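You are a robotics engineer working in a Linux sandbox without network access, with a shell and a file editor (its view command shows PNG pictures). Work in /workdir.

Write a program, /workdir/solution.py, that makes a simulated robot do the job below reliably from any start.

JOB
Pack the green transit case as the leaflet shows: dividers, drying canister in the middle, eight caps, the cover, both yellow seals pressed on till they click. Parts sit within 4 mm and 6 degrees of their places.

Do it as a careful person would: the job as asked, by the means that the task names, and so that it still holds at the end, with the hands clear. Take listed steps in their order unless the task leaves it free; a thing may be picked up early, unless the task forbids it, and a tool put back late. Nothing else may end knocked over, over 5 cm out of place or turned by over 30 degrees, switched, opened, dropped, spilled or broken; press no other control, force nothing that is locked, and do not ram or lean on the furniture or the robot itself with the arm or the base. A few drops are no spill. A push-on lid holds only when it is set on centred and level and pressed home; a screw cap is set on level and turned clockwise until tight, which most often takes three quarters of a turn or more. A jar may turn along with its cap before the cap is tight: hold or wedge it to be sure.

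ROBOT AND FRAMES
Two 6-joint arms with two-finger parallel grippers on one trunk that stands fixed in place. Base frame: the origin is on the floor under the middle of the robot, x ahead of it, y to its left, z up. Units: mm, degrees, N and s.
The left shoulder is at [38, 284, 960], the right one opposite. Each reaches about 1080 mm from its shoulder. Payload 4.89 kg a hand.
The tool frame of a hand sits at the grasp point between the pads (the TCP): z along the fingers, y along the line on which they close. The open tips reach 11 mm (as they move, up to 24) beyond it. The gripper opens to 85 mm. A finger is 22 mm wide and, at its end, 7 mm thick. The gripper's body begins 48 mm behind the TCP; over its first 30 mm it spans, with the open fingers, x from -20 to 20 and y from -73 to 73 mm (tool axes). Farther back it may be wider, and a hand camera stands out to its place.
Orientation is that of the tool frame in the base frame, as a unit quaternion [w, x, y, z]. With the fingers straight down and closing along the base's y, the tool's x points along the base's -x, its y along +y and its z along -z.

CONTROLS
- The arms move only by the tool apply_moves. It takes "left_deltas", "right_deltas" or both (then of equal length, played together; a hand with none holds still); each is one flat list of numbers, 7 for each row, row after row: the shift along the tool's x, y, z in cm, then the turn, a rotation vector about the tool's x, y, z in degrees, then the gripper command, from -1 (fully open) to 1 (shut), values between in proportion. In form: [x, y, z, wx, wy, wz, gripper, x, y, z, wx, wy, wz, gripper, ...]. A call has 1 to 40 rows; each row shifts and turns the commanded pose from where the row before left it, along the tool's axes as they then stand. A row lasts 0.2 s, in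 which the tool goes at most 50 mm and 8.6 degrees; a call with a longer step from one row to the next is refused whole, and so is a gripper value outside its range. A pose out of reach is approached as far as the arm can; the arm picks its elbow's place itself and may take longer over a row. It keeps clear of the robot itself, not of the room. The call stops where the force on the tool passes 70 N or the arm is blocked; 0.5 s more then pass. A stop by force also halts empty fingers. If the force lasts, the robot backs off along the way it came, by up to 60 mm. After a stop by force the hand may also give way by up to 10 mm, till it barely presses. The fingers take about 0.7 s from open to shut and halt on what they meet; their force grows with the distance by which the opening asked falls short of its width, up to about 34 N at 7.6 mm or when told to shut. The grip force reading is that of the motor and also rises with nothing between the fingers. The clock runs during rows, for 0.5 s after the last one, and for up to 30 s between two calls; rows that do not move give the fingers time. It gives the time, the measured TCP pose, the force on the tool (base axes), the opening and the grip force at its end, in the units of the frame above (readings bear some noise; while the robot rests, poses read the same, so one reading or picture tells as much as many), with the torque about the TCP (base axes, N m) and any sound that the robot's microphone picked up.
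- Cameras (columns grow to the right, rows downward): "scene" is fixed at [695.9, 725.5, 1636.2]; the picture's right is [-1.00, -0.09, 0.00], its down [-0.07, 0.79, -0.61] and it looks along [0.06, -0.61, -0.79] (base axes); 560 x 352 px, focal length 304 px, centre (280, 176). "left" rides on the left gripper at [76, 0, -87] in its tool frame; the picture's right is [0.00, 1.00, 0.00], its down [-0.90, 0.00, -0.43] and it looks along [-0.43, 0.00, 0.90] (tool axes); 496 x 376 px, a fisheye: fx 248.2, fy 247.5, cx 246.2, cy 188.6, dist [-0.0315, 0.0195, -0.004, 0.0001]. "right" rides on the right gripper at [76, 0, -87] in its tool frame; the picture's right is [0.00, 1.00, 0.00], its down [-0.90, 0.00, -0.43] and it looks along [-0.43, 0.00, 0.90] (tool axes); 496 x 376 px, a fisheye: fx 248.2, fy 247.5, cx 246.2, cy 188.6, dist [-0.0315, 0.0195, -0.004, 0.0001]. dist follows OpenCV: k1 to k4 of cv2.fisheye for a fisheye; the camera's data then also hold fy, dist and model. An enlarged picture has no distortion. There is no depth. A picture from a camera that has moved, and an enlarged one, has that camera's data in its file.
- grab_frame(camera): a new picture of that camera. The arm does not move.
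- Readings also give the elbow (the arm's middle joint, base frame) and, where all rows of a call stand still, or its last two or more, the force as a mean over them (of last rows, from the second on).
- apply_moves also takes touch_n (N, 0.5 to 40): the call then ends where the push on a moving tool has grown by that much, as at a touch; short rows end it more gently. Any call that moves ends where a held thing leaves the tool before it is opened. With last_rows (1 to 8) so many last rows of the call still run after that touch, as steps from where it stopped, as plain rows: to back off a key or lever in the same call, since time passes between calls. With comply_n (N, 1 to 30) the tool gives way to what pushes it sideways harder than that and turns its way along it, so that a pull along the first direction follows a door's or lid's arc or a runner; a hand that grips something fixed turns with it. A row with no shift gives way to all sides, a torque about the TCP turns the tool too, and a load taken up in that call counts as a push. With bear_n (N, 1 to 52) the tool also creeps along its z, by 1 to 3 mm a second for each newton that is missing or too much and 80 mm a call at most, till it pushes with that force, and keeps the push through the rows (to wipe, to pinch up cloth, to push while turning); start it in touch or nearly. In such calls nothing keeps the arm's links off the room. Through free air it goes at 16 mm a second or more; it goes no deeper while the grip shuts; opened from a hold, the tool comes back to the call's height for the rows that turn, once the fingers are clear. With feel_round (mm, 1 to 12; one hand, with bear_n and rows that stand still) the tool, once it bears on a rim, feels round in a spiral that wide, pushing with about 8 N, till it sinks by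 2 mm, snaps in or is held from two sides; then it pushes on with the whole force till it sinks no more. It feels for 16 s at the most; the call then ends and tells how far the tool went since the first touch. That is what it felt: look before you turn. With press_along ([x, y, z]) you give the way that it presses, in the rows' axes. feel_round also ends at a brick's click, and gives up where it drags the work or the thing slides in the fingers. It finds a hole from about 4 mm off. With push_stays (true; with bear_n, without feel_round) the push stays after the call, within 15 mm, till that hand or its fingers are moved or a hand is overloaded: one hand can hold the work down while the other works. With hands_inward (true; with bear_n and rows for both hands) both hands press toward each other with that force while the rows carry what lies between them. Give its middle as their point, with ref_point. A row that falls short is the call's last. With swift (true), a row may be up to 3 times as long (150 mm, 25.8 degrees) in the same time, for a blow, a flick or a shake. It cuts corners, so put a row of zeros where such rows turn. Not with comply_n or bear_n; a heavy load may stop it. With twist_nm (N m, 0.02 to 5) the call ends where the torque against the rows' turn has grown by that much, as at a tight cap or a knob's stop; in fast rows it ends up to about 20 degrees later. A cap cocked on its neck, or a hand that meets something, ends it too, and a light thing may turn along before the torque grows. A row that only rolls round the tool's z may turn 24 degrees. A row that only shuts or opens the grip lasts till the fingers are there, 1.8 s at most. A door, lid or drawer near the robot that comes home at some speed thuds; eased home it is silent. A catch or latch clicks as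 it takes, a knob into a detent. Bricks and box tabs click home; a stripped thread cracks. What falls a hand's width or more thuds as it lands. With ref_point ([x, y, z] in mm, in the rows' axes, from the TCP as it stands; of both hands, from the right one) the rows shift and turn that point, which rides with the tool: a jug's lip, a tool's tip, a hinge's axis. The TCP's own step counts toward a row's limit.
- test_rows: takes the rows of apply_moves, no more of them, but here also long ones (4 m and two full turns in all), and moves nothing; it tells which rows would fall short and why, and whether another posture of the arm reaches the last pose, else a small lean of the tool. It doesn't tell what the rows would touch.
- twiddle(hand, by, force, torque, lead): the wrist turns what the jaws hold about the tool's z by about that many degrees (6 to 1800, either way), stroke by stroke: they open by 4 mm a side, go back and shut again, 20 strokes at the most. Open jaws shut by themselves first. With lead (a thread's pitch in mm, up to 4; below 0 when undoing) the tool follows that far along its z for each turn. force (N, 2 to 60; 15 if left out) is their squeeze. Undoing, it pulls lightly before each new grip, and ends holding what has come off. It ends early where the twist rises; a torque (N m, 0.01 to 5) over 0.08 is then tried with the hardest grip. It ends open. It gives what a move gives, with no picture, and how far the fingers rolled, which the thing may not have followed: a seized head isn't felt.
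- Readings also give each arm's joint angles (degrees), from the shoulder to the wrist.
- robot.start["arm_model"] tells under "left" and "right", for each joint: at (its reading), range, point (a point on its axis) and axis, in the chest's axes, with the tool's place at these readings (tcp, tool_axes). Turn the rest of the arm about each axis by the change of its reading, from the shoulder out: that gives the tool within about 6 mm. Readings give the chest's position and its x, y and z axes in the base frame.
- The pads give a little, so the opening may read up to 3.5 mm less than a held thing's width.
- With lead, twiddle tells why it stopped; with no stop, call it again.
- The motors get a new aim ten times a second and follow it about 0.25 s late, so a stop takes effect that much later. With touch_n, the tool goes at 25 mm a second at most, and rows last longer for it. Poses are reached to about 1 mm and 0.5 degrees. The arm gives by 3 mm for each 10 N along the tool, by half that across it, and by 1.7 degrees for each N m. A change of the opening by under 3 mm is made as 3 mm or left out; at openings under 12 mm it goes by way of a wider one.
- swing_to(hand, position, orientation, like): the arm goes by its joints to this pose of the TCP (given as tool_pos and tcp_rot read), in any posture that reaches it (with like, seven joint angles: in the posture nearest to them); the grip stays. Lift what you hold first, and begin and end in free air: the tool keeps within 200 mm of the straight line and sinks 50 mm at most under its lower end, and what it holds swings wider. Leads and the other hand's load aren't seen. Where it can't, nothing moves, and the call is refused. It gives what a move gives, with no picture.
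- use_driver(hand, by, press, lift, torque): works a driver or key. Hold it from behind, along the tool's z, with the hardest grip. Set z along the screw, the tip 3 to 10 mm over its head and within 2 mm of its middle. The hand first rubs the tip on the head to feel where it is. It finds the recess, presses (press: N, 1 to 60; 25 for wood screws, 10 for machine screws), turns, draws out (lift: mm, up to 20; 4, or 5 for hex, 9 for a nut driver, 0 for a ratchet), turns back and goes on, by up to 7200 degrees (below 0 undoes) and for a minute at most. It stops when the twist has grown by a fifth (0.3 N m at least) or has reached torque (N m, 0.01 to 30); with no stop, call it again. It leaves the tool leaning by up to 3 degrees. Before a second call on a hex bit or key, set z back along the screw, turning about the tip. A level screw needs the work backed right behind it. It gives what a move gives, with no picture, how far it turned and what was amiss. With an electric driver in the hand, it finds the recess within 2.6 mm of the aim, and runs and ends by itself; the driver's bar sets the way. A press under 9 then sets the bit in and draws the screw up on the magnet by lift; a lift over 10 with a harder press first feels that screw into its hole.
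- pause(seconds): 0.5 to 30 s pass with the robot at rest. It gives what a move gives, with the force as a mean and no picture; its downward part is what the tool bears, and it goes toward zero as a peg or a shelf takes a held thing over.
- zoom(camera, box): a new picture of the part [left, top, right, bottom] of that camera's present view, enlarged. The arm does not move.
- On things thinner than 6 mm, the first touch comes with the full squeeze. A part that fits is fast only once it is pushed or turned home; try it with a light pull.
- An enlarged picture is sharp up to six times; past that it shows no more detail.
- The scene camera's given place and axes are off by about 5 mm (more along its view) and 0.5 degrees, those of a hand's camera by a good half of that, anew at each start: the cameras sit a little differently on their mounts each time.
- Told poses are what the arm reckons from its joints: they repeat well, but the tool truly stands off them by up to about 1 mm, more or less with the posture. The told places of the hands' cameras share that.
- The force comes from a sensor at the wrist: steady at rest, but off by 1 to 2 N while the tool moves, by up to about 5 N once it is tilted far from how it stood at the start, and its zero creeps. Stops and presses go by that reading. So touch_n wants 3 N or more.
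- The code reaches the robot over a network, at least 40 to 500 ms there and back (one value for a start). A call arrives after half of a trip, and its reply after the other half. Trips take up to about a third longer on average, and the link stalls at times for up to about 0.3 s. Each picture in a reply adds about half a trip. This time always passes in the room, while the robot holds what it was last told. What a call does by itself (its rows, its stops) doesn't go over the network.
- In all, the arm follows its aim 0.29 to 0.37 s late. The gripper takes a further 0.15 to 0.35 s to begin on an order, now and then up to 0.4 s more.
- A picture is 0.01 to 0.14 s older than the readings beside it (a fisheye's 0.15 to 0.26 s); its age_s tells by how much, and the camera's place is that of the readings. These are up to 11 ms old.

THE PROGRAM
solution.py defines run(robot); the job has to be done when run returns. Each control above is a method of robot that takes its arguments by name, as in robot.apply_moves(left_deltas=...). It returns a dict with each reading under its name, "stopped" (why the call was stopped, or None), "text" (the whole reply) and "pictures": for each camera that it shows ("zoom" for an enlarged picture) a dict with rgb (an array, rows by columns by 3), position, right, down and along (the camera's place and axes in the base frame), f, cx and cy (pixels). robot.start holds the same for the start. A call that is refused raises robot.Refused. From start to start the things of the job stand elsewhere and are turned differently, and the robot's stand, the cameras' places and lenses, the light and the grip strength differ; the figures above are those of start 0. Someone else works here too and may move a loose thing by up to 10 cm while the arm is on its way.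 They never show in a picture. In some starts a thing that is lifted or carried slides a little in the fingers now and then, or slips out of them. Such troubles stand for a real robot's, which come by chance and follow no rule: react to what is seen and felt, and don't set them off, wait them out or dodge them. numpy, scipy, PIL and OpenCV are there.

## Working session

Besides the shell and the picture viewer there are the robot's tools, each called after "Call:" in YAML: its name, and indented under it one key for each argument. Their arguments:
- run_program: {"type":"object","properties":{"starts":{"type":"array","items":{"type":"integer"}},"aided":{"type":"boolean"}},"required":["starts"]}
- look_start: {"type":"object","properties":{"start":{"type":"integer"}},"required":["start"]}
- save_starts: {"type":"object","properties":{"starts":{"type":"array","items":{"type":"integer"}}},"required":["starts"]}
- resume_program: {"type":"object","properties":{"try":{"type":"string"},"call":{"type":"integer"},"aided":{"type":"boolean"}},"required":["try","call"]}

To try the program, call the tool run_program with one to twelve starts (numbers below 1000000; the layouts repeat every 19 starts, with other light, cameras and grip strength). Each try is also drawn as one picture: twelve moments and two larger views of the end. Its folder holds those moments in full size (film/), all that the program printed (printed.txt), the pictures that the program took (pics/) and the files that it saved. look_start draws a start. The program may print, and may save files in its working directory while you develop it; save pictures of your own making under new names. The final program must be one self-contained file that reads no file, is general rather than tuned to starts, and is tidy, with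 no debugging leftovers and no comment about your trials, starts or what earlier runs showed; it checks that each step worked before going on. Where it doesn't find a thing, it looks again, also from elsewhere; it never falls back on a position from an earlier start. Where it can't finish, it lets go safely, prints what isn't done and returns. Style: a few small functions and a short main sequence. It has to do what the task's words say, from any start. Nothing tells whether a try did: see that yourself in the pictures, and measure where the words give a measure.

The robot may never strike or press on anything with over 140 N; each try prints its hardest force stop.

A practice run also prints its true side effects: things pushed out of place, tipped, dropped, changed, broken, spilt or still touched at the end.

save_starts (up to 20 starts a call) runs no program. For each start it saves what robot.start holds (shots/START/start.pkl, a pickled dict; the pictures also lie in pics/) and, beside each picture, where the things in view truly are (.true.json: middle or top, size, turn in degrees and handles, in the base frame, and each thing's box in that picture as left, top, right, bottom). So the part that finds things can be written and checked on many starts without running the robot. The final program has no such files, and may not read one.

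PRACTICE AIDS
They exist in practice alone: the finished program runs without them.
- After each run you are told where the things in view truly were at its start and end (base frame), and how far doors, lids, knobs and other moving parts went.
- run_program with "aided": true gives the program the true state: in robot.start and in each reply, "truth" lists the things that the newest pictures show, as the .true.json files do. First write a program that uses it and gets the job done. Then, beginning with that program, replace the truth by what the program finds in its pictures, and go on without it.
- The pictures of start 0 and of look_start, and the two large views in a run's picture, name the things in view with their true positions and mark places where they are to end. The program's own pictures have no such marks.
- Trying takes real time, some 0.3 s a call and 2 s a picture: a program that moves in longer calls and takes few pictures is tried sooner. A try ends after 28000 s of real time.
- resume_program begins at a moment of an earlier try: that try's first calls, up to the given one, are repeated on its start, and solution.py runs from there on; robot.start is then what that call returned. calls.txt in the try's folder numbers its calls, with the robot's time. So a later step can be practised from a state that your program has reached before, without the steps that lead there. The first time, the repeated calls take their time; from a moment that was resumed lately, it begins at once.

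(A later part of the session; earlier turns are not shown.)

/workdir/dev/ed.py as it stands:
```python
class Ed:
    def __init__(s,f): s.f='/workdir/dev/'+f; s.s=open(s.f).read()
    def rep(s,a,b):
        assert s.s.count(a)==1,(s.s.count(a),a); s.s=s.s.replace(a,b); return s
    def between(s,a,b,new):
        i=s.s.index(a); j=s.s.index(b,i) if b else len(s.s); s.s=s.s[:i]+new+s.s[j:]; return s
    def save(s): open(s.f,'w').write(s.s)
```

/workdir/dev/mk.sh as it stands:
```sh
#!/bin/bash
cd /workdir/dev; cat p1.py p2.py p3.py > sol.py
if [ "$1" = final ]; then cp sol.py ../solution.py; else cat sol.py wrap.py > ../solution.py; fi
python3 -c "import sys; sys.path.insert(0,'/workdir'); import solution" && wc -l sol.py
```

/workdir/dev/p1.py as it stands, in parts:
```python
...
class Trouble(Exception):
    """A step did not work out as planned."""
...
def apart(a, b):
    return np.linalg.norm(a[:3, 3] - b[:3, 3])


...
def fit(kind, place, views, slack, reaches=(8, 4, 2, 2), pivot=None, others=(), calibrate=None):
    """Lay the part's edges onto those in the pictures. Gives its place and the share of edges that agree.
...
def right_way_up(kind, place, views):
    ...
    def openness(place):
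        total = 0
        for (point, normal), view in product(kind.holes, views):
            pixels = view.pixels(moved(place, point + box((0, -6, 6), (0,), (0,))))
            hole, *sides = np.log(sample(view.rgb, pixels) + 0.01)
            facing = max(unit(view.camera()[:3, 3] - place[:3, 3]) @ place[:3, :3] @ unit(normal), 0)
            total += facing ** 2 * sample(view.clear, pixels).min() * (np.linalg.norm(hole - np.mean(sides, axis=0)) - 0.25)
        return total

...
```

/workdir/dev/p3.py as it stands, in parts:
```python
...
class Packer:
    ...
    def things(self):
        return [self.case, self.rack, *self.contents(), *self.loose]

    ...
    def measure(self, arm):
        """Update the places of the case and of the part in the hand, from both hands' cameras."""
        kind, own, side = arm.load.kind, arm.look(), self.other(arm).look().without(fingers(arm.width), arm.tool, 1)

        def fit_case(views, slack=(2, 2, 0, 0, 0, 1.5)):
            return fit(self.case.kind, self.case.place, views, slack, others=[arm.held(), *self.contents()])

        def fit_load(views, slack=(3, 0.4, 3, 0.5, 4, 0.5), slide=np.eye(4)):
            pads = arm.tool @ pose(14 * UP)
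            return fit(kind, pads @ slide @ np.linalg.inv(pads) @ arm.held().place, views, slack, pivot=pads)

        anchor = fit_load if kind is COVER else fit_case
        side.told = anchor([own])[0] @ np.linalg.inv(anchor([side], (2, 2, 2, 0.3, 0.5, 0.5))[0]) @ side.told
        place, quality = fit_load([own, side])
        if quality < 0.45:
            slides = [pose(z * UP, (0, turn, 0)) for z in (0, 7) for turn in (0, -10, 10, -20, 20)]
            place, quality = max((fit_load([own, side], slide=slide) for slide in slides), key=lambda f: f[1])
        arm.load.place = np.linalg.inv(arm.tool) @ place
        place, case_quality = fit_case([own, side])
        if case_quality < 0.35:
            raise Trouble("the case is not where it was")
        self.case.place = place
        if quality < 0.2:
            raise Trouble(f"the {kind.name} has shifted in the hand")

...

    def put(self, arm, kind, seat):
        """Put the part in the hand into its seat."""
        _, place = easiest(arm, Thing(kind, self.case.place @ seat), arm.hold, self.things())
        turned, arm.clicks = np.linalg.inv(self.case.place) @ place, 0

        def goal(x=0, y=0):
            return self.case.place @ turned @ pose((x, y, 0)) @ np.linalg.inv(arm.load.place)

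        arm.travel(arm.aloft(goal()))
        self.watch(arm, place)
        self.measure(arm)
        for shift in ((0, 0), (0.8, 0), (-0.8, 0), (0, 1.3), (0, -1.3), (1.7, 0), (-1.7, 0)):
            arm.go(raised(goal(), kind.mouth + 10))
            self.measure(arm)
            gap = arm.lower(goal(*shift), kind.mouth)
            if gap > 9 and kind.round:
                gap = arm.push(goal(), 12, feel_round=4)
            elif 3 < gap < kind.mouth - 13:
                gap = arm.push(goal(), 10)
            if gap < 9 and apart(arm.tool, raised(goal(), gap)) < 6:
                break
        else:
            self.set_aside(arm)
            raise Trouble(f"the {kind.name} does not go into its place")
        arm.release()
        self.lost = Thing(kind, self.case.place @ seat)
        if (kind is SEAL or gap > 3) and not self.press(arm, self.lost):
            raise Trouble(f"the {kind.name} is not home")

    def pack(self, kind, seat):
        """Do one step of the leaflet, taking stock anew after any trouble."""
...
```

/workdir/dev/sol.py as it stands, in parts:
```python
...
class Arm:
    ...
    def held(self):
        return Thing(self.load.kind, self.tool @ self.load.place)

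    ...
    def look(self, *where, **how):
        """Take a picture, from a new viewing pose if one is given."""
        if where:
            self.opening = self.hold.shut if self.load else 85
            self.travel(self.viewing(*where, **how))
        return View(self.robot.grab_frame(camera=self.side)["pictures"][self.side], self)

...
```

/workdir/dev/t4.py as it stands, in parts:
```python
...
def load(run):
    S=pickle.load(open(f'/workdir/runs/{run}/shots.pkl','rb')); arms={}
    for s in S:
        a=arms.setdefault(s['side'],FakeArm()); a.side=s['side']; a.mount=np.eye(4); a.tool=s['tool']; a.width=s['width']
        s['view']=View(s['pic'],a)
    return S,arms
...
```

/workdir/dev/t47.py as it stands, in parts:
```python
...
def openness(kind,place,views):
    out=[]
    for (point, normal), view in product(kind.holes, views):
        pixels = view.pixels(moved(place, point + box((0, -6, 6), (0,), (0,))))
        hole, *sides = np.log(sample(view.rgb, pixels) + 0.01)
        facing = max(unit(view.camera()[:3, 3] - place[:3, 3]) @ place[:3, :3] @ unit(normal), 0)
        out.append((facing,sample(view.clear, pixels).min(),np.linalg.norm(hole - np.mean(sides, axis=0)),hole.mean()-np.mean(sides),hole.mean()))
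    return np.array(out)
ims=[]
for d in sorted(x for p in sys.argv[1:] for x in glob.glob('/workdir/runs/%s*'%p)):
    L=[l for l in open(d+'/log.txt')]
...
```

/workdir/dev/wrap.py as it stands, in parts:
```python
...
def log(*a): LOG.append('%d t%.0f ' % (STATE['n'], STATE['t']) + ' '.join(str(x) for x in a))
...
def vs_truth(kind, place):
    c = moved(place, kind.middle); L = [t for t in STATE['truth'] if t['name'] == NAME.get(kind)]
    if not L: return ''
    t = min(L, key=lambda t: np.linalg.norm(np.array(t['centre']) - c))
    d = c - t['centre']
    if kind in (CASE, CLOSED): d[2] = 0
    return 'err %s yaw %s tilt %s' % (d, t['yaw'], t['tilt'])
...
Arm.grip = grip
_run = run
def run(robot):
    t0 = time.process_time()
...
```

```bash
cd /workdir/dev && export OMP_NUM_THREADS=1 && sed -i "s#for d in sorted(x for p in sys.argv\[1:\] for x in glob.glob('/workdir/runs/%s\*'%p)):#for d in sorted(x[:-8] for p in sys.argv[1:] for x in glob.glob('/workdir/runs/%s*/log.txt'%p)):#; s#hole.mean()-np.mean(sides),#(hole-np.mean(sides,axis=0))[0],#" t47.py && timeout 560 python3 t47.py 016 017 018 023
```

```text
/016_start13 119 [ 717.1 -380.9  741.1  -13.4  -11.    -2.1] []
   up1.0 facing [] contrast [] dark []
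   up-1.0 facing [0.87 0.88 0.98 0.97] contrast [0.37 0.31 0.29 0.43] dark [0.14 0.19 0.12 0.09]
/016_start13 167 [889.5  21.5 807.7  90.8 -44.6 111.5] []
   up-0.0 facing [0.34 0.39] contrast [0.08 0.16] dark [-0.01 -0.05]
   up0.0 facing [] contrast [] dark []
/016_start15 131 [ 665.5 -126.3  741.    -2.     1.7    6. ] []
   up1.0 facing [] contrast [] dark []
   up-1.0 facing [0.89 0.8  0.91 0.97] contrast [0.17 0.35 0.13 0.04] dark [0.02 0.05 0.08 0.01]
/016_start15 188 [ 894.1 -323.4  744.1    2.4  -19.6   10.5] [([892.0, -324.0, 748.0], 87)]
   up0.9 facing [] contrast [] dark []
   up-0.9 facing [0.99 0.96 0.96 0.98] contrast [0.7  0.64 0.6  0.51] dark [0.28 0.5  0.23 0.34]
/016_start15 217 [ 896.7 -331.8  743.4  -50.1  -29.3    6.8] [([892.0, -324.0, 748.0], 87)]
   up0.6 facing [] contrast [] dark []
   up-0.6 facing [0.46 0.63 0.76 0.6 ] contrast [0.71 0.57 0.59 0.76] dark [0.26 0.31 0.22 0.19]
/016_start15 246 [ 896.9 -326.5  741.6  -21.5  -20.3   29.3] [([892.0, -324.0, 748.0], 87)]
   up0.9 facing [] contrast [] dark []
   up-0.9 facing [0.91 0.97 0.99 0.94] contrast [0.69 0.58 0.61 0.58] dark [0.21 0.33 0.21 0.26]
/016_start15 275 [ 894.  -322.6  743.3    8.7  -18.9    3.4] [([892.0, -324.0, 748.0], 87)]
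   up0.9 facing [] contrast [] dark []
   up-0.9 facing [1.   0.96 0.94 0.98] contrast [0.66 0.61 0.68 0.48] dark [0.21 0.44 0.21 0.34]
/016_start15 325 [ 912.6 -130.5  800.2   40.3   14.1 -165.9] [([909.0, -125.0, 806.0], 87)]
   up0.7 facing [] contrast [] dark []
   up-0.7 facing [0.57 0.66 0.84 0.75] contrast [0.44 0.8  0.74 0.53] dark [0.21 0.34 0.21 0.26]
/016_start23 119 [735.8  64.9 740.3 -12.3  14.   18.1] [([737.0, 67.0, 748.0], 89)]
   up0.9 facing [] contrast [] dark []
   up-0.9 facing [0.83 0.75 0.89 0.95] contrast [0.22 0.36 0.21 0.17] dark [0.12 0.15 0.15 0.1 ]
/016_start23 151 [735.2  65.9 740.5 -11.2   5.7  22.4] [([735.0, 68.0, 748.0], 87)]
   up1.0 facing [] contrast [] dark []
   up-1.0 facing [0.91 0.84 0.94 0.99] contrast [0.17 0.2  0.13 0.08] dark [0.06 0.09 0.08 0.05]
/016_start23 179 [789.7 -19.5 741.2 -33.   -1.6  33.4] [([786.0, -16.0, 748.0], 87)]
   up0.8 facing [] contrast [] dark []
   up-0.8 facing [0.66 0.72 0.89 0.83] contrast [0.31 0.26 0.35 0.29] dark [0.23 0.2  0.19 0.22]
/016_start23 238 [788.7 -17.6 740.8 -14.9 -10.2  17. ] [([786.0, -16.0, 748.0], 87)]
   up1.0 facing [] contrast [] dark []
   up-1.0 facing [0.84 0.85 0.97 0.96] contrast [0.58 0.42 0.59 0.43] dark [0.21 0.32 0.26 0.21]
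/016_start23 271 [702.9 -80.2 740.    4.3   5.8  -4.6] [([703.0, -81.0, 748.0], 87)]
   up1.0 facing [] contrast [] dark []
   up-1.0 facing [0.91 0.78 0.87 0.97] contrast [0.11 0.14 0.14 0.19] dark [0.07 0.11 0.1  0.1 ]
/017_start13 92 [ 740.8 -385.7  748.8   31.5   84.9   15.6] []
   up0.1 facing [0.18 0.44 0.27 0.45 0.62 0.14] contrast [0.48 1.49 0.45 1.18 1.64 0.13] dark [-0.18 -0.47 -0.11 -0.37 -0.48 -0.06]
   up-0.1 facing [] contrast [] dark []
/017_start13 166 [ 710.3   64.5  758.7 -179.8   -0.4   -0.1] []
   up-1.0 facing [0.94 0.82 0.88 0.98 0.83 0.65 0.78] contrast [3.22 3.07 2.99 2.79 2.8  0.1  1.83] dark [-1.21 -1.09 -0.99 -1.1  -0.93 -0.03 -0.57]
   up1.0 facing [] contrast [] dark []
/017_start13 195 [710.3  64.6 758.6 177.8  -0.3  37.1] []
   up-1.0 facing [0.94 0.84 0.89 0.99 0.84 0.68 0.79] contrast [2.99 2.78 3.16 3.34 3.08 0.8  2.76] dark [-1.2  -0.96 -1.06 -1.47 -0.99 -0.34 -0.88]
   up1.0 facing [] contrast [] dark []
/017_start13 224 [710.2  64.7 759.  179.   -0.9   7.8] []
   up-1.0 facing [0.94 0.83 0.89 0.98 0.84 0.66 0.78] contrast [3.47 2.86 3.2  2.52 3.25 0.21 1.78] dark [-1.45 -0.95 -1.1  -1.1  -1.03 -0.05 -0.49]
   up1.0 facing [] contrast [] dark []
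/017_start13 253 [ 710.4   64.6  758.9 -179.8    1.3    0.4] []
   up-1.0 facing [0.93 0.8  0.87 0.97 0.82 0.63 0.76] contrast [3.08 2.5  2.72 2.48 1.61 0.19 1.15] dark [-1.09 -0.73 -0.95 -0.84 -0.6   0.12 -0.33]
   up1.0 facing [] contrast [] dark []
/017_start13 282 [710.1  64.6 759.  179.9  -0.8   0.6] []
   up-1.0 facing [0.94 0.83 0.88 0.98 0.83 0.66 0.79] contrast [3.28 2.48 2.79 3.02 2.52 0.44 2.04] dark [-1.36 -0.76 -0.98 -1.18 -0.86 -0.13 -0.64]
   up1.0 facing [] contrast [] dark []
/017_start15 87 [ 787.3 -393.   741.1   -0.6    0.2    0.1] []
   up1.0 facing [] contrast [] dark []
   up-1.0 facing [0.91 0.82 0.92 0.98 0.78 0.67 0.84] contrast [0.07 0.23 0.16 0.04 0.05 0.44 0.27] dark [ 0.    0.07  0.03 -0.01  0.02  0.12  0.03]
/017_start15 138 [786.7 -25.2 749.5 -55.7  88.5 168.3] [([779.0, -32.0, 748.0], 87)]
   up0.0 facing [] contrast [] dark []
   up-0.0 facing [0.38 0.51 0.26 0.15 0.25 0.68 0.46] contrast [0.13 0.18 0.49 0.19 0.37 0.14 0.01] dark [-0.08 -0.06 -0.16 -0.07 -0.13 -0.1  -0.01]
/017_start15 204 [ 774.1  -37.9  749.7  158.6   88.2 -156.1] [([779.0, -32.0, 748.0], 87)]
   up-0.0 facing [0.39 0.52 0.27 0.16 0.25 0.68 0.48] contrast [0.35 0.53 0.51 0.27 0.22 0.22 0.01] dark [-0.13 -0.2  -0.15 -0.09 -0.11 -0.16  0.01]
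   up0.0 facing [] contrast [] dark []
/017_start15 233 [ 786.7  -25.2  749.5 -148.8   89.6   76.4] [([779.0, -32.0, 748.0], 87)]
   up-0.0 facing [] contrast [] dark []
   up0.0 facing [0.36 0.49 0.24 0.13 0.23 0.66 0.45] contrast [0.26 0.24 0.34 0.25 0.41 0.22 0.01] dark [-0.1  -0.13 -0.14 -0.1  -0.19 -0.05 -0.01]
/017_start15 262 [ 786.5  -25.   749.3  -18.5   89.1 -151.5] [([779.0, -32.0, 748.0], 87)]
   up0.0 facing [] contrast [] dark []
   up-0.0 facing [0.38 0.5  0.24 0.15 0.22 0.66 0.47] contrast [0.13 0.28 0.46 0.24 0.25 0.23 0.01] dark [-0.07 -0.1  -0.19 -0.1  -0.12 -0.14  0.  ]
/017_start15 291 [786.7 -25.3 749.6 -66.   87.5 158.3] [([779.0, -32.0, 748.0], 87)]
   up0.0 facing [] contrast [] dark []
   up-0.0 facing [0.38 0.52 0.26 0.15 0.25 0.67 0.46] contrast [0.3  0.33 0.54 0.15 0.66 0.2  0.01] dark [-0.14 -0.12 -0.15 -0.07 -0.22 -0.13 -0.01]
/017_start15 320 [786.6 -25.2 749.7 -97.1  88.4 127.7] [([779.0, -32.0, 748.0], 87)]
   up-0.0 facing [] contrast [] dark []
   up0.0 facing [0.36 0.5  0.24 0.13 0.23 0.66 0.45] contrast [0.16 0.23 0.43 0.17 0.36 0.11 0.04] dark [-0.08 -0.08 -0.09 -0.06 -0.19 -0.06 -0.02]
s/017_start2 87 [ 672.7 -110.8  740.5    0.9   -0.9   -1.4] []
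   up1.0 facing [] contrast [] dark []
   up-1.0 facing [0.91 0.84 0.93 0.99 0.79 0.7  0.86] contrast [0.07 0.29 0.11 0.02 0.33 0.41 0.19] dark [ 0.02  0.04  0.04 -0.01  0.07  0.11 -0.01]
/017_start23 92 [ 794.3  -29.6  759.6 -179.1   -1.8    4.9] [([794.0, -29.0, 749.0], 180)]
   up-1.0 facing [0.92 0.84 0.92 0.99 0.78 0.68 0.84] contrast [2.93 2.77 3.08 1.88 2.16 0.15 1.92] dark [-1.   -0.96 -1.11 -0.94 -0.76  0.08 -0.67]
   up1.0 facing [] contrast [] dark []
/017_start23 157 [ 794.3  -29.7  759.5 -178.8   -1.8    7. ] [([794.0, -29.0, 749.0], 180)]
   up-1.0 facing [0.92 0.84 0.92 0.99 0.78 0.68 0.85] contrast [3.12 2.46 3.1  2.12 2.59 0.47 2.69] dark [-1.21 -0.87 -1.12 -0.93 -0.86  0.2  -0.9 ]
   up1.0 facing [] contrast [] dark []
/017_start23 186 [ 794.4  -29.7  759.9 -179.5   -0.1   -3.6] [([794.0, -29.0, 749.0], 180)]
   up-1.0 facing [0.91 0.82 0.91 0.98 0.77 0.66 0.83] contrast [2.88 2.42 3.05 2.1  1.27 0.45 2.77] dark [-0.98 -0.7  -1.07 -0.94 -0.45  0.22 -0.86]
   up1.0 facing [] contrast [] dark []
/017_start23 215 [794.7 -29.4 759.4 180.    0.2  28.3] [([794.0, -29.0, 749.0], 180)]
   up-1.0 facing [0.9  0.82 0.91 0.98 0.77 0.65 0.83] contrast [2.86 1.96 2.88 2.29 1.75 0.79 1.57] dark [-0.93 -0.74 -0.84 -1.04 -0.75  0.27 -0.44]
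   up1.0 facing [] contrast [] dark []
/017_start23 244 [ 794.5  -29.5  759.2 -179.5   -1.5  -12.3] [([794.0, -29.0, 749.0], 180)]
   up-1.0 facing [0.91 0.84 0.92 0.99 0.79 0.67 0.84] contrast [3.04 2.59 3.04 2.59 2.25 0.13 2.84] dark [-1.07 -0.72 -1.03 -1.18 -0.68  0.07 -0.95]
   up1.0 facing [] contrast [] dark []
/017_start23 273 [ 794.5  -29.7  759.6 -178.8   -0.8   -1.2] [([794.0, -29.0, 749.0], 180)]
   up-1.0 facing [0.92 0.83 0.92 0.99 0.77 0.67 0.84] contrast [3.05 2.62 2.86 2.02 1.59 0.55 2.73] dark [-1.14 -0.84 -0.87 -1.   -0.62  0.27 -0.83]
   up1.0 facing [] contrast [] dark []
/018_start38 411 [ 768.1 -113.1  798.     1.2    0.8   97.6] []
   up1.0 facing [] contrast [] dark []
   up-1.0 facing [0.89 0.82 0.9  0.98 0.63 0.56 0.73] contrast [0.03 0.1  0.04 0.08 0.14 0.17 0.1 ] dark [ 0.01 -0.01  0.03  0.02  0.04  0.    0.04]
023_start100 359 [ 684.4  -45.1  758.5 -180.    -1.4    1.5] []
   up-1.0 facing [0.91 0.83 0.92 0.99 0.79 0.68 0.84] contrast [0.11 0.4  0.16 0.06 0.39 0.53 0.38] dark [0.03 0.05 0.06 0.03 0.05 0.11 0.03]
   up1.0 facing [] contrast [] dark []
023_start100 388 [684.8 -44.9 740.9   1.5  -2.1  -6.1] []
   up1.0 facing [] contrast [] dark []
   up-1.0 facing [0.92 0.85 0.93 0.99 0.79 0.69 0.86] contrast [0.14 0.38 0.17 0.04 0.4  0.55 0.27] dark [0.03 0.04 0.04 0.01 0.08 0.1  0.03]
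023_start111 359 [ 807.4 -393.4  740.9    0.8   -2.2  -11.6] [([807.0, -393.0, 749.0], 0)]
   up1.0 facing [] contrast [] dark []
   up-1.0 facing [0.93 0.85 0.93 0.99 0.8  0.7  0.86] contrast [0.05 0.27 0.14 0.06 0.16 0.4  0.17] dark [0.01 0.08 0.05 0.02 0.04 0.09 0.03]
```

```bash
cd /workdir/dev && python3 - <<'EOF'
from ed import Ed
Ed('p1.py').rep("axis=0)) - 0.25)","axis=0)) - 0.6)").save()
Ed('p3.py').rep('''        arm.load.place = np.linalg.inv(arm.tool) @ place
''','''        elif kind.round and place[:3, 2] @ arm.held().place[:3, 2] > np.cos(np.radians(3.5)):
            place, quality = fit_load([own, side], (3, 0.4, 3, 0, 0, 0))    # so slight a lean is within the noise
        arm.load.place = np.linalg.inv(arm.tool) @ place
''').rep('''    def put(self, arm, kind, seat):
''','''    def inspect(self, arm, thing):
        """Look whether the part sits in its place."""
        place, quality = fit(thing.kind, thing.place, [arm.look()], [3, 3, 0, 0, 0, 2], others=self.things())
        if quality < 0.2 or apart(place, thing.place) > 3.5:
            raise Trouble(f"the {thing.kind.name} does not sit in its place")

    def put(self, arm, kind, seat):
''').rep('''            raise Trouble(f"the {kind.name} is not home")
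''','''            raise Trouble(f"the {kind.name} is not home")
        self.inspect(arm, self.lost)
''').save()
Ed('wrap.py').rep("_run = run\n",'''_insp = Packer.inspect
def insp(self, arm, thing):
    try: _insp(self, arm, thing)
    except Trouble: pass
    f = FITS[-1]; log('INSPECT', thing.kind.name, 'q %.2f' % f['q'], 'off %.1f' % apart(f['end'], thing.place), (f['end'] - thing.place)[:2, 3], vs_truth(thing.kind, f['end']))
Packer.inspect = insp
_run = run
''').save()
EOF
./mk.sh
```

```text
1136 sol.py
```

Call:
run_program:
  starts: [112,113,114,115,116,117,118,119,120,121,122,123]
  aided: true

```text
start 112: the program ran to its end; ended at 796 s after 364 calls; force stops 0; side effects: none; picture: runs/025_start112/film.png
truly, at the start (base frame, mm): transit case middle [790.0, -47.0, 775.0], turned 10.0 degrees; brown divider middle [658.0, 125.0, 767.0], turned -90.0 degrees; brown divider middle [703.0, 125.0, 767.0], turned -90.0 degrees; white divider middle [748.0, 125.0, 767.0], turned -90.0 degrees; white divider middle [793.0, 125.0, 767.0], turned -90.0 degrees; white-banded cap middle [608.0, -291.0, 779.0], turned -133.0 degrees; white-banded cap middle [732.0, -498.0, 779.0], turned 73.0 degrees; white-banded cap middle [682.0, -400.0, 779.0], turned -44.0 degrees; white-banded cap middle [973.0, -405.0, 779.0], turned 31.0 degrees; white-banded cap middle [929.0, -176.0, 779.0], turned -97.0 degrees; white-banded cap middle [840.0, -450.0, 779.0], turned -131.0 degrees; white-banded cap middle [939.0, -256.0, 779.0], turned 82.0 degrees; white-banded cap middle [855.0, -322.0, 785.0], turned -90.0 degrees; drying canister middle [731.0, -182.0, 778.0], turned 48.0 degrees; transit case cover middle [881.0, 369.0,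 770.0], turned 53.0 degrees; yellow seal middle [832.0, -184.0, 749.0], turned -21.0 degrees
truly, at the end (base frame, mm): transit case middle [790.0, -47.0, 775.0], turned 10.0 degrees; transit case cover middle [790.0, -47.0, 824.0], turned -170.0 degrees; yellow seal middle [699.0, -64.0, 807.0], turned 31.0 degrees; despatch tray middle [760.0, -290.0, 755.0], turned -90.0 degrees
The case is packed and sealed.

start 113: the program ran to its end; ended at 823 s after 365 calls; force stops 0; side effects: none; picture: runs/025_start113/film.png
truly, at the start (base frame, mm): transit case middle [836.0, -32.0, 775.0], turned -94.0 degrees; brown divider middle [707.0, 175.0, 767.0], turned -90.0 degrees; brown divider middle [752.0, 175.0, 767.0], turned -90.0 degrees; white divider middle [797.0, 175.0, 767.0], turned -90.0 degrees; white divider middle [842.0, 175.0, 767.0], turned -90.0 degrees; white-banded cap middle [686.0, -134.0, 779.0], turned 23.0 degrees; white-banded cap middle [695.0, 14.0, 779.0], turned -153.0 degrees; white-banded cap middle [758.0, -243.0, 785.0], turned -89.0 degrees; white-banded cap middle [711.0, -496.0, 779.0], turned -47.0 degrees; white-banded cap middle [980.0, 10.0, 779.0], turned -153.0 degrees; white-banded cap middle [955.0, -132.0, 779.0], turned -21.0 degrees; white-banded cap middle [975.0, -351.0, 779.0], turned -2.0 degrees; white-banded cap middle [885.0, -303.0, 785.0], turned -89.0 degrees; drying canister middle [969.0, -421.0, 778.0], turned 164.0 degrees; transit case cover middle [889.0, 393.0, 770.0], turned -136.0 degrees; yellow seal middle [828.0, -398.0, 749.0], turned 41.0 degrees
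truly, at the end (base frame, mm): transit case middle [836.0, -32.0, 775.0], turned -94.0 degrees; transit case cover middle [837.0, -33.0, 824.0], turned -94.0 degrees; yellow seal middle [842.0, 61.0, 807.0], turned 147.0 degrees; yellow seal middle [830.0, -125.0, 807.0], turned 57.0 degrees
The case is packed and sealed.

start 114: the program ran to its end; ended at 832 s after 370 calls; force stops 0; side effects: none; picture: runs/025_start114/film.png
truly, at the start (base frame, mm): transit case middle [791.0, -23.0, 775.0], turned 77.0 degrees; brown divider middle [658.0, 175.0, 767.0], turned -90.0 degrees; brown divider middle [703.0, 175.0, 767.0], turned -90.0 degrees; white divider middle [748.0, 175.0, 767.0], turned -90.0 degrees; white divider middle [792.0, 175.0, 767.0], turned -90.0 degrees; white-banded cap middle [659.0, -20.0, 779.0], turned 171.0 degrees; white-banded cap middle [631.0, -134.0, 779.0], turned -77.0 degrees; white-banded cap middle [892.0, -448.0, 779.0], turned -19.0 degrees; white-banded cap middle [649.0, -472.0, 779.0], turned 95.0 degrees; white-banded cap middle [846.0, -362.0, 779.0], turned -23.0 degrees; white-banded cap middle [792.0, -272.0, 785.0], turned -90.0 degrees; white-banded cap middle [1006.0, -311.0, 779.0], turned 44.0 degrees; white-banded cap middle [925.0, -245.0, 779.0], turned -126.0 degrees; drying canister middle [659.0, -357.0, 778.0], turned 6.0 degrees; transit case cover middle [735.0, 427.0, 770.0], turned 106.0 degrees; yellow seal middle [782.0, -426.0, 749.0], turned -109.0 degrees
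truly, at the end (base frame, mm): transit case middle [791.0, -23.0, 775.0], turned 77.0 degrees; transit case cover middle [791.0, -23.0, 824.0], turned -104.0 degrees; yellow seal middle [813.0, 68.0, 807.0], turned -113.0 degrees; yellow seal middle [769.0, -113.0, 807.0], turned -18.0 degrees
The case is packed and sealed.

start 115: the program ran to its end; ended at 905 s after 395 calls; force stops 0; side effects: none; picture: runs/025_start115/film.png
truly, at the start (base frame, mm): transit case middle [770.0, -30.0, 775.0], turned -102.0 degrees; brown divider middle [658.0, 175.0, 767.0], turned -90.0 degrees; brown divider middle [703.0, 175.0, 767.0], turned -90.0 degrees; white divider middle [748.0, 175.0, 767.0], turned -90.0 degrees; white divider middle [793.0, 175.0, 767.0], turned -90.0 degrees; white-banded cap middle [665.0, -208.0, 785.0], turned -90.0 degrees; white-banded cap middle [606.0, -186.0, 779.0], turned -77.0 degrees; white-banded cap middle [632.0, -56.0, 779.0], turned -39.0 degrees; white-banded cap middle [748.0, -488.0, 779.0], turned -43.0 degrees; white-banded cap middle [997.0, -291.0, 779.0], turned -80.0 degrees; white-banded cap middle [791.0, -271.0, 785.0], turned -90.0 degrees; white-banded cap middle [905.0, -19.0, 779.0], turned 173.0 degrees; white-banded cap middle [906.0, -121.0, 779.0], turned 113.0 degrees; drying canister middle [669.0, -409.0, 778.0], turned -165.0 degrees; transit case cover middle [866.0, 386.0, 770.0], turned 57.0 degrees; yellow seal middle [832.0, -402.0, 749.0], turned 4.0 degrees
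truly, at the end (base frame, mm): transit case middle [770.0, -30.0, 775.0], turned -102.0 degrees; transit case cover middle [770.0, -31.0, 824.0], turned 78.0 degrees; yellow seal middle [751.0, -121.0, 807.0], turned 97.0 degrees; yellow seal middle [790.0, 61.0, 807.0], turned 6.0 degrees
Trying again: the cap has slipped out of the hand.
The case is packed and sealed.

start 116: the program ran to its end; ended at 823 s after 365 calls; force stops 0; side effects: none; picture: runs/025_start116/film.png
truly, at the start (base frame, mm): transit case middle [856.0, -99.0, 775.0], turned -92.0 degrees; brown divider middle [707.0, 125.0, 767.0], turned -90.0 degrees; brown divider middle [752.0, 125.0, 767.0], turned -90.0 degrees; white divider middle [797.0, 125.0, 767.0], turned -90.0 degrees; white divider middle [842.0, 125.0, 767.0], turned -90.0 degrees; white-banded cap middle [646.0, -283.0, 779.0], turned -32.0 degrees; white-banded cap middle [723.0, -85.0, 779.0], turned 36.0 degrees; white-banded cap middle [852.0, -476.0, 779.0], turned 81.0 degrees; white-banded cap middle [719.0, -509.0, 779.0], turned 112.0 degrees; white-banded cap middle [740.0, -402.0, 779.0], turned -17.0 degrees; white-banded cap middle [994.0, -429.0, 779.0], turned -178.0 degrees; white-banded cap middle [1015.0, -18.0, 779.0], turned -113.0 degrees; white-banded cap middle [907.0, -260.0, 785.0], turned -174.0 degrees; drying canister middle [1017.0, -219.0, 778.0], turned 149.0 degrees; transit case cover middle [844.0, 354.0, 770.0], turned -60.0 degrees; yellow seal middle [911.0, -418.0, 749.0], turned -10.0 degrees
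truly, at the end (base frame, mm): transit case middle [857.0, -99.0, 775.0], turned -92.0 degrees; transit case cover middle [857.0, -100.0, 824.0], turned -92.0 degrees; yellow seal middle [854.0, -192.0, 807.0], turned 96.0 degrees; yellow seal middle [860.0, -6.0, 807.0], turned 95.0 degrees
The case is packed and sealed.

start 117: the program ran to its end; ended at 1631 s after 649 calls; force stops 0; side effects: none; picture: runs/025_start117/film.png
truly, at the start (base frame, mm): transit case middle [756.0, -79.0, 775.0], turned -79.0 degrees; brown divider middle [658.0, 125.0, 767.0], turned -90.0 degrees; brown divider middle [703.0, 125.0, 767.0], turned -90.0 degrees; white divider middle [748.0, 125.0, 767.0], turned -90.0 degrees; white divider middle [792.0, 125.0, 767.0], turned -90.0 degrees; white-banded cap middle [626.0, -38.0, 779.0], turned 129.0 degrees; white-banded cap middle [612.0, -117.0, 779.0], turned 171.0 degrees; white-banded cap middle [759.0, -427.0, 779.0], turned -128.0 degrees; white-banded cap middle [643.0, -431.0, 779.0], turned 49.0 degrees; white-banded cap middle [928.0, -47.0, 779.0], turned 131.0 degrees; white-banded cap middle [867.0, -429.0, 779.0], turned -83.0 degrees; white-banded cap middle [942.0, -167.0, 779.0], turned 55.0 degrees; white-banded cap middle [855.0, -322.0, 785.0], turned -90.0 degrees; drying canister middle [780.0, -562.0, 778.0], turned -36.0 degrees; transit case cover middle [756.0, 349.0, 770.0], turned 44.0 degrees; yellow seal middle [760.0, -502.0, 749.0], turned -57.0 degrees
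truly, at the end (base frame, mm): transit case middle [756.0, -78.0, 775.0], turned -79.0 degrees; transit case cover middle [757.0, -78.0, 824.0], turned -79.0 degrees; yellow seal middle [1179.0, -657.0, 748.0], turned -79.0 degrees; yellow seal middle [738.0, 13.0, 807.0], turned -57.0 degrees; despatch tray middle [760.0, -290.0, 755.0], turned -90.0 degrees
truly, parts that move: stapler arm turns from 0 (shut) to 9 (open) degrees: -0 at the start, -0 to -0 on the way, -0 at the end
Trying again: the cap has slipped out of the hand.
Trying again: the seal is not home.
Trying again: the seal is not where it was.
Trying again: no seal is to be seen.
Trying again: no seal is to be seen.
Trying again: no seal is to be seen.
Trying again: no seal is to be seen.
Trying again: no seal is to be seen.
Trying again: no seal is to be seen.
Trying again: no seal is to be seen.
Not packed: seal

start 118: the program ran to its end; ended at 1207 s after 488 calls; force stops 0; side effects: tc seal0 on the floor; picture: runs/025_start118/film.png
truly, at the start (base frame, mm): transit case middle [892.0, -47.0, 775.0], turned -88.0 degrees; brown divider middle [757.0, 175.0, 767.0], turned -90.0 degrees; brown divider middle [802.0, 175.0, 767.0], turned -90.0 degrees; white divider middle [847.0, 175.0, 767.0], turned -90.0 degrees; white divider middle [892.0, 175.0, 767.0], turned -90.0 degrees; white-banded cap middle [750.0, -126.0, 779.0], turned 53.0 degrees; white-banded cap middle [757.0, -418.0, 779.0], turned 134.0 degrees; white-banded cap middle [867.0, -379.0, 779.0], turned 17.0 degrees; white-banded cap middle [946.0, -357.0, 779.0], turned 114.0 degrees; white-banded cap middle [892.0, -208.0, 785.0], turned -90.0 degrees; white-banded cap middle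 [1056.0, -250.0, 779.0], turned 166.0 degrees; white-banded cap middle [972.0, 100.0, 779.0], turned 89.0 degrees; white-banded cap middle [1029.0, -96.0, 779.0], turned -90.0 degrees; drying canister middle [859.0, -491.0, 778.0], turned 7.0 degrees; transit case cover middle [944.0, 407.0, 770.0], turned -177.0 degrees; yellow seal middle [747.0, -46.0, 749.0], turned 115.0 degrees
truly, at the end (base frame, mm): transit case middle [892.0, -47.0, 775.0], turned -87.0 degrees; transit case cover middle [892.0, -46.0, 824.0], turned 93.0 degrees; yellow seal middle [-297.0, -518.0, 8.0], turned -3.0 degrees; yellow seal middle [887.0, 46.0, 807.0], turned -137.0 degrees
Trying again: the seal has slipped out of the hand.
Trying again: no seal is to be seen.
Trying again: no seal is to be seen.
Trying again: no seal is to be seen.
Trying again: no seal is to be seen.
Trying again: no seal is to be seen.
Trying again: no seal is to be seen.
Trying again: no seal is to be seen.
Trying again: no seal is to be seen.
Not packed: seal

start 119: the program ran to its end; ended at 932 s after 365 calls; force stops 0; side effects: none; picture: runs/025_start119/film.png
truly, at the start (base frame, mm): transit case middle [849.0, -86.0, 775.0], turned -83.0 degrees; brown divider middle [708.0, 125.0, 767.0], turned -90.0 degrees; brown divider middle [752.0, 125.0, 767.0], turned -90.0 degrees; white divider middle [797.0, 125.0, 767.0], turned -90.0 degrees; white divider middle [842.0, 125.0, 767.0], turned -90.0 degrees; white-banded cap middle [658.0, -260.0, 779.0], turned 18.0 degrees; white-banded cap middle [714.0, -414.0, 779.0], turned 30.0 degrees; white-banded cap middle [720.0, -33.0, 779.0], turned 62.0 degrees; white-banded cap middle [977.0, -371.0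, 779.0], turned 145.0 degrees; white-banded cap middle [842.0, -259.0, 785.0], turned -90.0 degrees; white-banded cap middle [851.0, -421.0, 779.0], turned -75.0 degrees; white-banded cap middle [965.0, -286.0, 779.0], turned 107.0 degrees; white-banded cap middle [984.0, -75.0, 779.0], turned -55.0 degrees; drying canister middle [916.0, -479.0, 778.0], turned -104.0 degrees; transit case cover middle [816.0, 306.0, 770.0], turned -175.0 degrees; yellow seal middle [723.0, 29.0, 749.0], turned 91.0 degrees
truly, at the end (base frame, mm): transit case middle [849.0, -86.0, 775.0], turned -83.0 degrees; transit case cover middle [849.0, -85.0, 824.0], turned 97.0 degrees; yellow seal middle [838.0, 7.0, 807.0], turned 83.0 degrees; yellow seal middle [860.0, -178.0, 807.0], turned 52.0 degrees
The case is packed and sealed.

start 120: the program ran to its end; ended at 1001 s after 398 calls; force stops 0; side effects: none; picture: runs/025_start120/film.png
truly, at the start (base frame, mm): transit case middle [806.0, -15.0, 775.0], turned -91.0 degrees; brown divider middle [658.0, 175.0, 767.0], turned -90.0 degrees; brown divider middle [703.0, 175.0, 767.0], turned -90.0 degrees; white divider middle [748.0, 175.0, 767.0], turned -90.0 degrees; white divider middle [793.0, 175.0, 767.0], turned -90.0 degrees; white-banded cap middle [633.0, 65.0, 779.0], turned -64.0 degrees; white-banded cap middle [608.0, -261.0, 779.0], turned 20.0 degrees; white-banded cap middle [975.0, -223.0, 779.0], turned -3.0 degrees; white-banded cap middle [656.0, -90.0, 779.0], turned -23.0 degrees; white-banded cap middle [790.0, -193.0, 785.0], turned -88.0 degrees; white-banded cap middle [955.0, -39.0, 779.0], turned 17.0 degrees; white-banded cap middle [956.0, -169.0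, 779.0], turned 175.0 degrees; white-banded cap middle [959.0, -332.0, 779.0], turned -8.0 degrees; drying canister middle [879.0, -435.0, 778.0], turned 46.0 degrees; transit case cover middle [903.0, 343.0, 770.0], turned 91.0 degrees; yellow seal middle [711.0, -436.0, 749.0], turned 100.0 degrees
truly, at the end (base frame, mm): transit case middle [806.0, -15.0, 775.0], turned -91.0 degrees; transit case cover middle [806.0, -16.0, 824.0], turned 89.0 degrees; yellow seal middle [808.0, 78.0, 807.0], turned -112.0 degrees; yellow seal middle [804.0, -108.0, 807.0], turned 38.0 degrees
Trying again: the seal is not where it was.
The case is packed and sealed.

start 121: the program ran to its end; ended at 994 s after 429 calls; force stops 0; side effects: none; picture: runs/025_start121/film.png
truly, at the start (base frame, mm): transit case middle [785.0, -30.0, 775.0], turned -90.0 degrees; brown divider middle [657.0, 175.0, 767.0], turned -90.0 degrees; brown divider middle [702.0, 175.0, 767.0], turned -90.0 degrees; white divider middle [747.0, 175.0, 767.0], turned -90.0 degrees; white divider middle [792.0, 175.0, 767.0], turned -90.0 degrees; white-banded cap middle [727.0, -499.0, 779.0], turned -110.0 degrees; white-banded cap middle [708.0, -361.0, 779.0], turned -124.0 degrees; white-banded cap middle [896.0, -134.0, 779.0], turned 99.0 degrees; white-banded cap middle [922.0, -13.0, 779.0], turned 152.0 degrees; white-banded cap middle [940.0, -246.0, 779.0], turned 29.0 degrees; white-banded cap middle [1034.0, -252.0, 779.0], turned 88.0 degrees; white-banded cap middle [900.0, 97.0, 779.0], turned -108.0 degrees; white-banded cap middle [869.0, -373.0, 779.0], turned 95.0 degrees; drying canister middle [853.0, -457.0, 778.0], turned 37.0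 degrees; transit case cover middle [796.0, 391.0, 770.0], turned 156.0 degrees; yellow seal middle [922.0, -426.0, 749.0], turned 161.0 degrees
truly, at the end (base frame, mm): transit case middle [785.0, -30.0, 775.0], turned -90.0 degrees; transit case cover middle [786.0, -30.0, 824.0], turned 90.0 degrees; yellow seal middle [785.0, -123.0, 807.0], turned -94.0 degrees; yellow seal middle [785.0, 63.0, 807.0], turned 64.0 degrees
Trying again: the cap has slipped out of the hand.
Trying again: the cover has slipped out of the hand.
The case is packed and sealed.

start 122: the program ran to its end; ended at 869 s after 392 calls; force stops 0; side effects: none; picture: runs/025_start122/film.png
truly, at the start (base frame, mm): transit case middle [768.0, -27.0, 775.0], turned -93.0 degrees; brown divider middle [658.0, 175.0, 767.0], turned -90.0 degrees; brown divider middle [703.0, 175.0, 767.0], turned -90.0 degrees; white divider middle [748.0, 175.0, 767.0], turned -90.0 degrees; white divider middle [792.0, 175.0, 767.0], turned -90.0 degrees; white-banded cap middle [631.0, 65.0, 779.0], turned -1.0 degrees; white-banded cap middle [752.0, -515.0, 779.0], turned 180.0 degrees; white-banded cap middle [626.0, -390.0, 779.0], turned 51.0 degrees; white-banded cap middle [639.0, -126.0, 779.0], turned -125.0 degrees; white-banded cap middle [912.0, -118.0, 779.0], turned -151.0 degrees; white-banded cap middle [845.0, -361.0, 779.0], turned 32.0 degrees; white-banded cap middle [951.0, -26.0, 779.0], turned -2.0 degrees; white-banded cap middle [940.0, -233.0, 779.0], turned -39.0 degrees; drying canister middle [789.0, -425.0, 778.0], turned -105.0 degrees; transit case cover middle [735.0, 365.0, 770.0], turned -86.0 degrees; yellow seal middle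 [654.0, -39.0, 749.0], turned 75.0 degrees
truly, at the end (base frame, mm): transit case middle [768.0, -27.0, 775.0], turned -93.0 degrees; transit case cover middle [768.0, -27.0, 824.0], turned 87.0 degrees; yellow seal middle [773.0, 66.0, 807.0], turned -17.0 degrees; yellow seal middle [763.0, -120.0, 807.0], turned -45.0 degrees
Trying again: the cover is not where it was.
The case is packed and sealed.

start 123: the program ran to its end; ended at 877 s after 364 calls; force stops 0; side effects: none; picture: runs/025_start123/film.png
truly, at the start (base frame, mm): transit case middle [821.0, -98.0, 775.0], turned -88.0 degrees; brown divider middle [658.0, 125.0, 767.0], turned -90.0 degrees; brown divider middle [703.0, 125.0, 767.0], turned -90.0 degrees; white divider middle [748.0, 125.0, 767.0], turned -90.0 degrees; white divider middle [792.0, 125.0, 767.0], turned -90.0 degrees; white-banded cap middle [665.0, -402.0, 779.0], turned -35.0 degrees; white-banded cap middle [698.0, -143.0, 779.0], turned -134.0 degrees; white-banded cap middle [664.0, -548.0, 779.0], turned -133.0 degrees; white-banded cap middle [802.0, -413.0, 779.0], turned 143.0 degrees; white-banded cap middle [808.0, -257.0, 785.0], turned -90.0 degrees; white-banded cap middle [808.0, -320.0, 785.0], turned -90.0 degrees; white-banded cap middle [1036.0, -296.0, 779.0], turned 143.0 degrees; white-banded cap middle [940.0, -433.0, 779.0], turned -142.0 degrees; drying canister middle [873.0, -500.0, 778.0], turned -164.0 degrees; transit case cover middle [809.0, 382.0, 770.0], turned 26.0 degrees; yellow seal middle [813.0, -515.0, 749.0], turned 107.0 degrees
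truly, at the end (base frame, mm): transit case middle [821.0, -98.0, 775.0], turned -88.0 degrees; transit case cover middle [822.0, -99.0, 824.0], turned 92.0 degrees; yellow seal middle [824.0, -191.0, 807.0], turned -142.0 degrees; yellow seal middle [819.0, -5.0, 807.0], turned -127.0 degrees
The case is packed and sealed.
```

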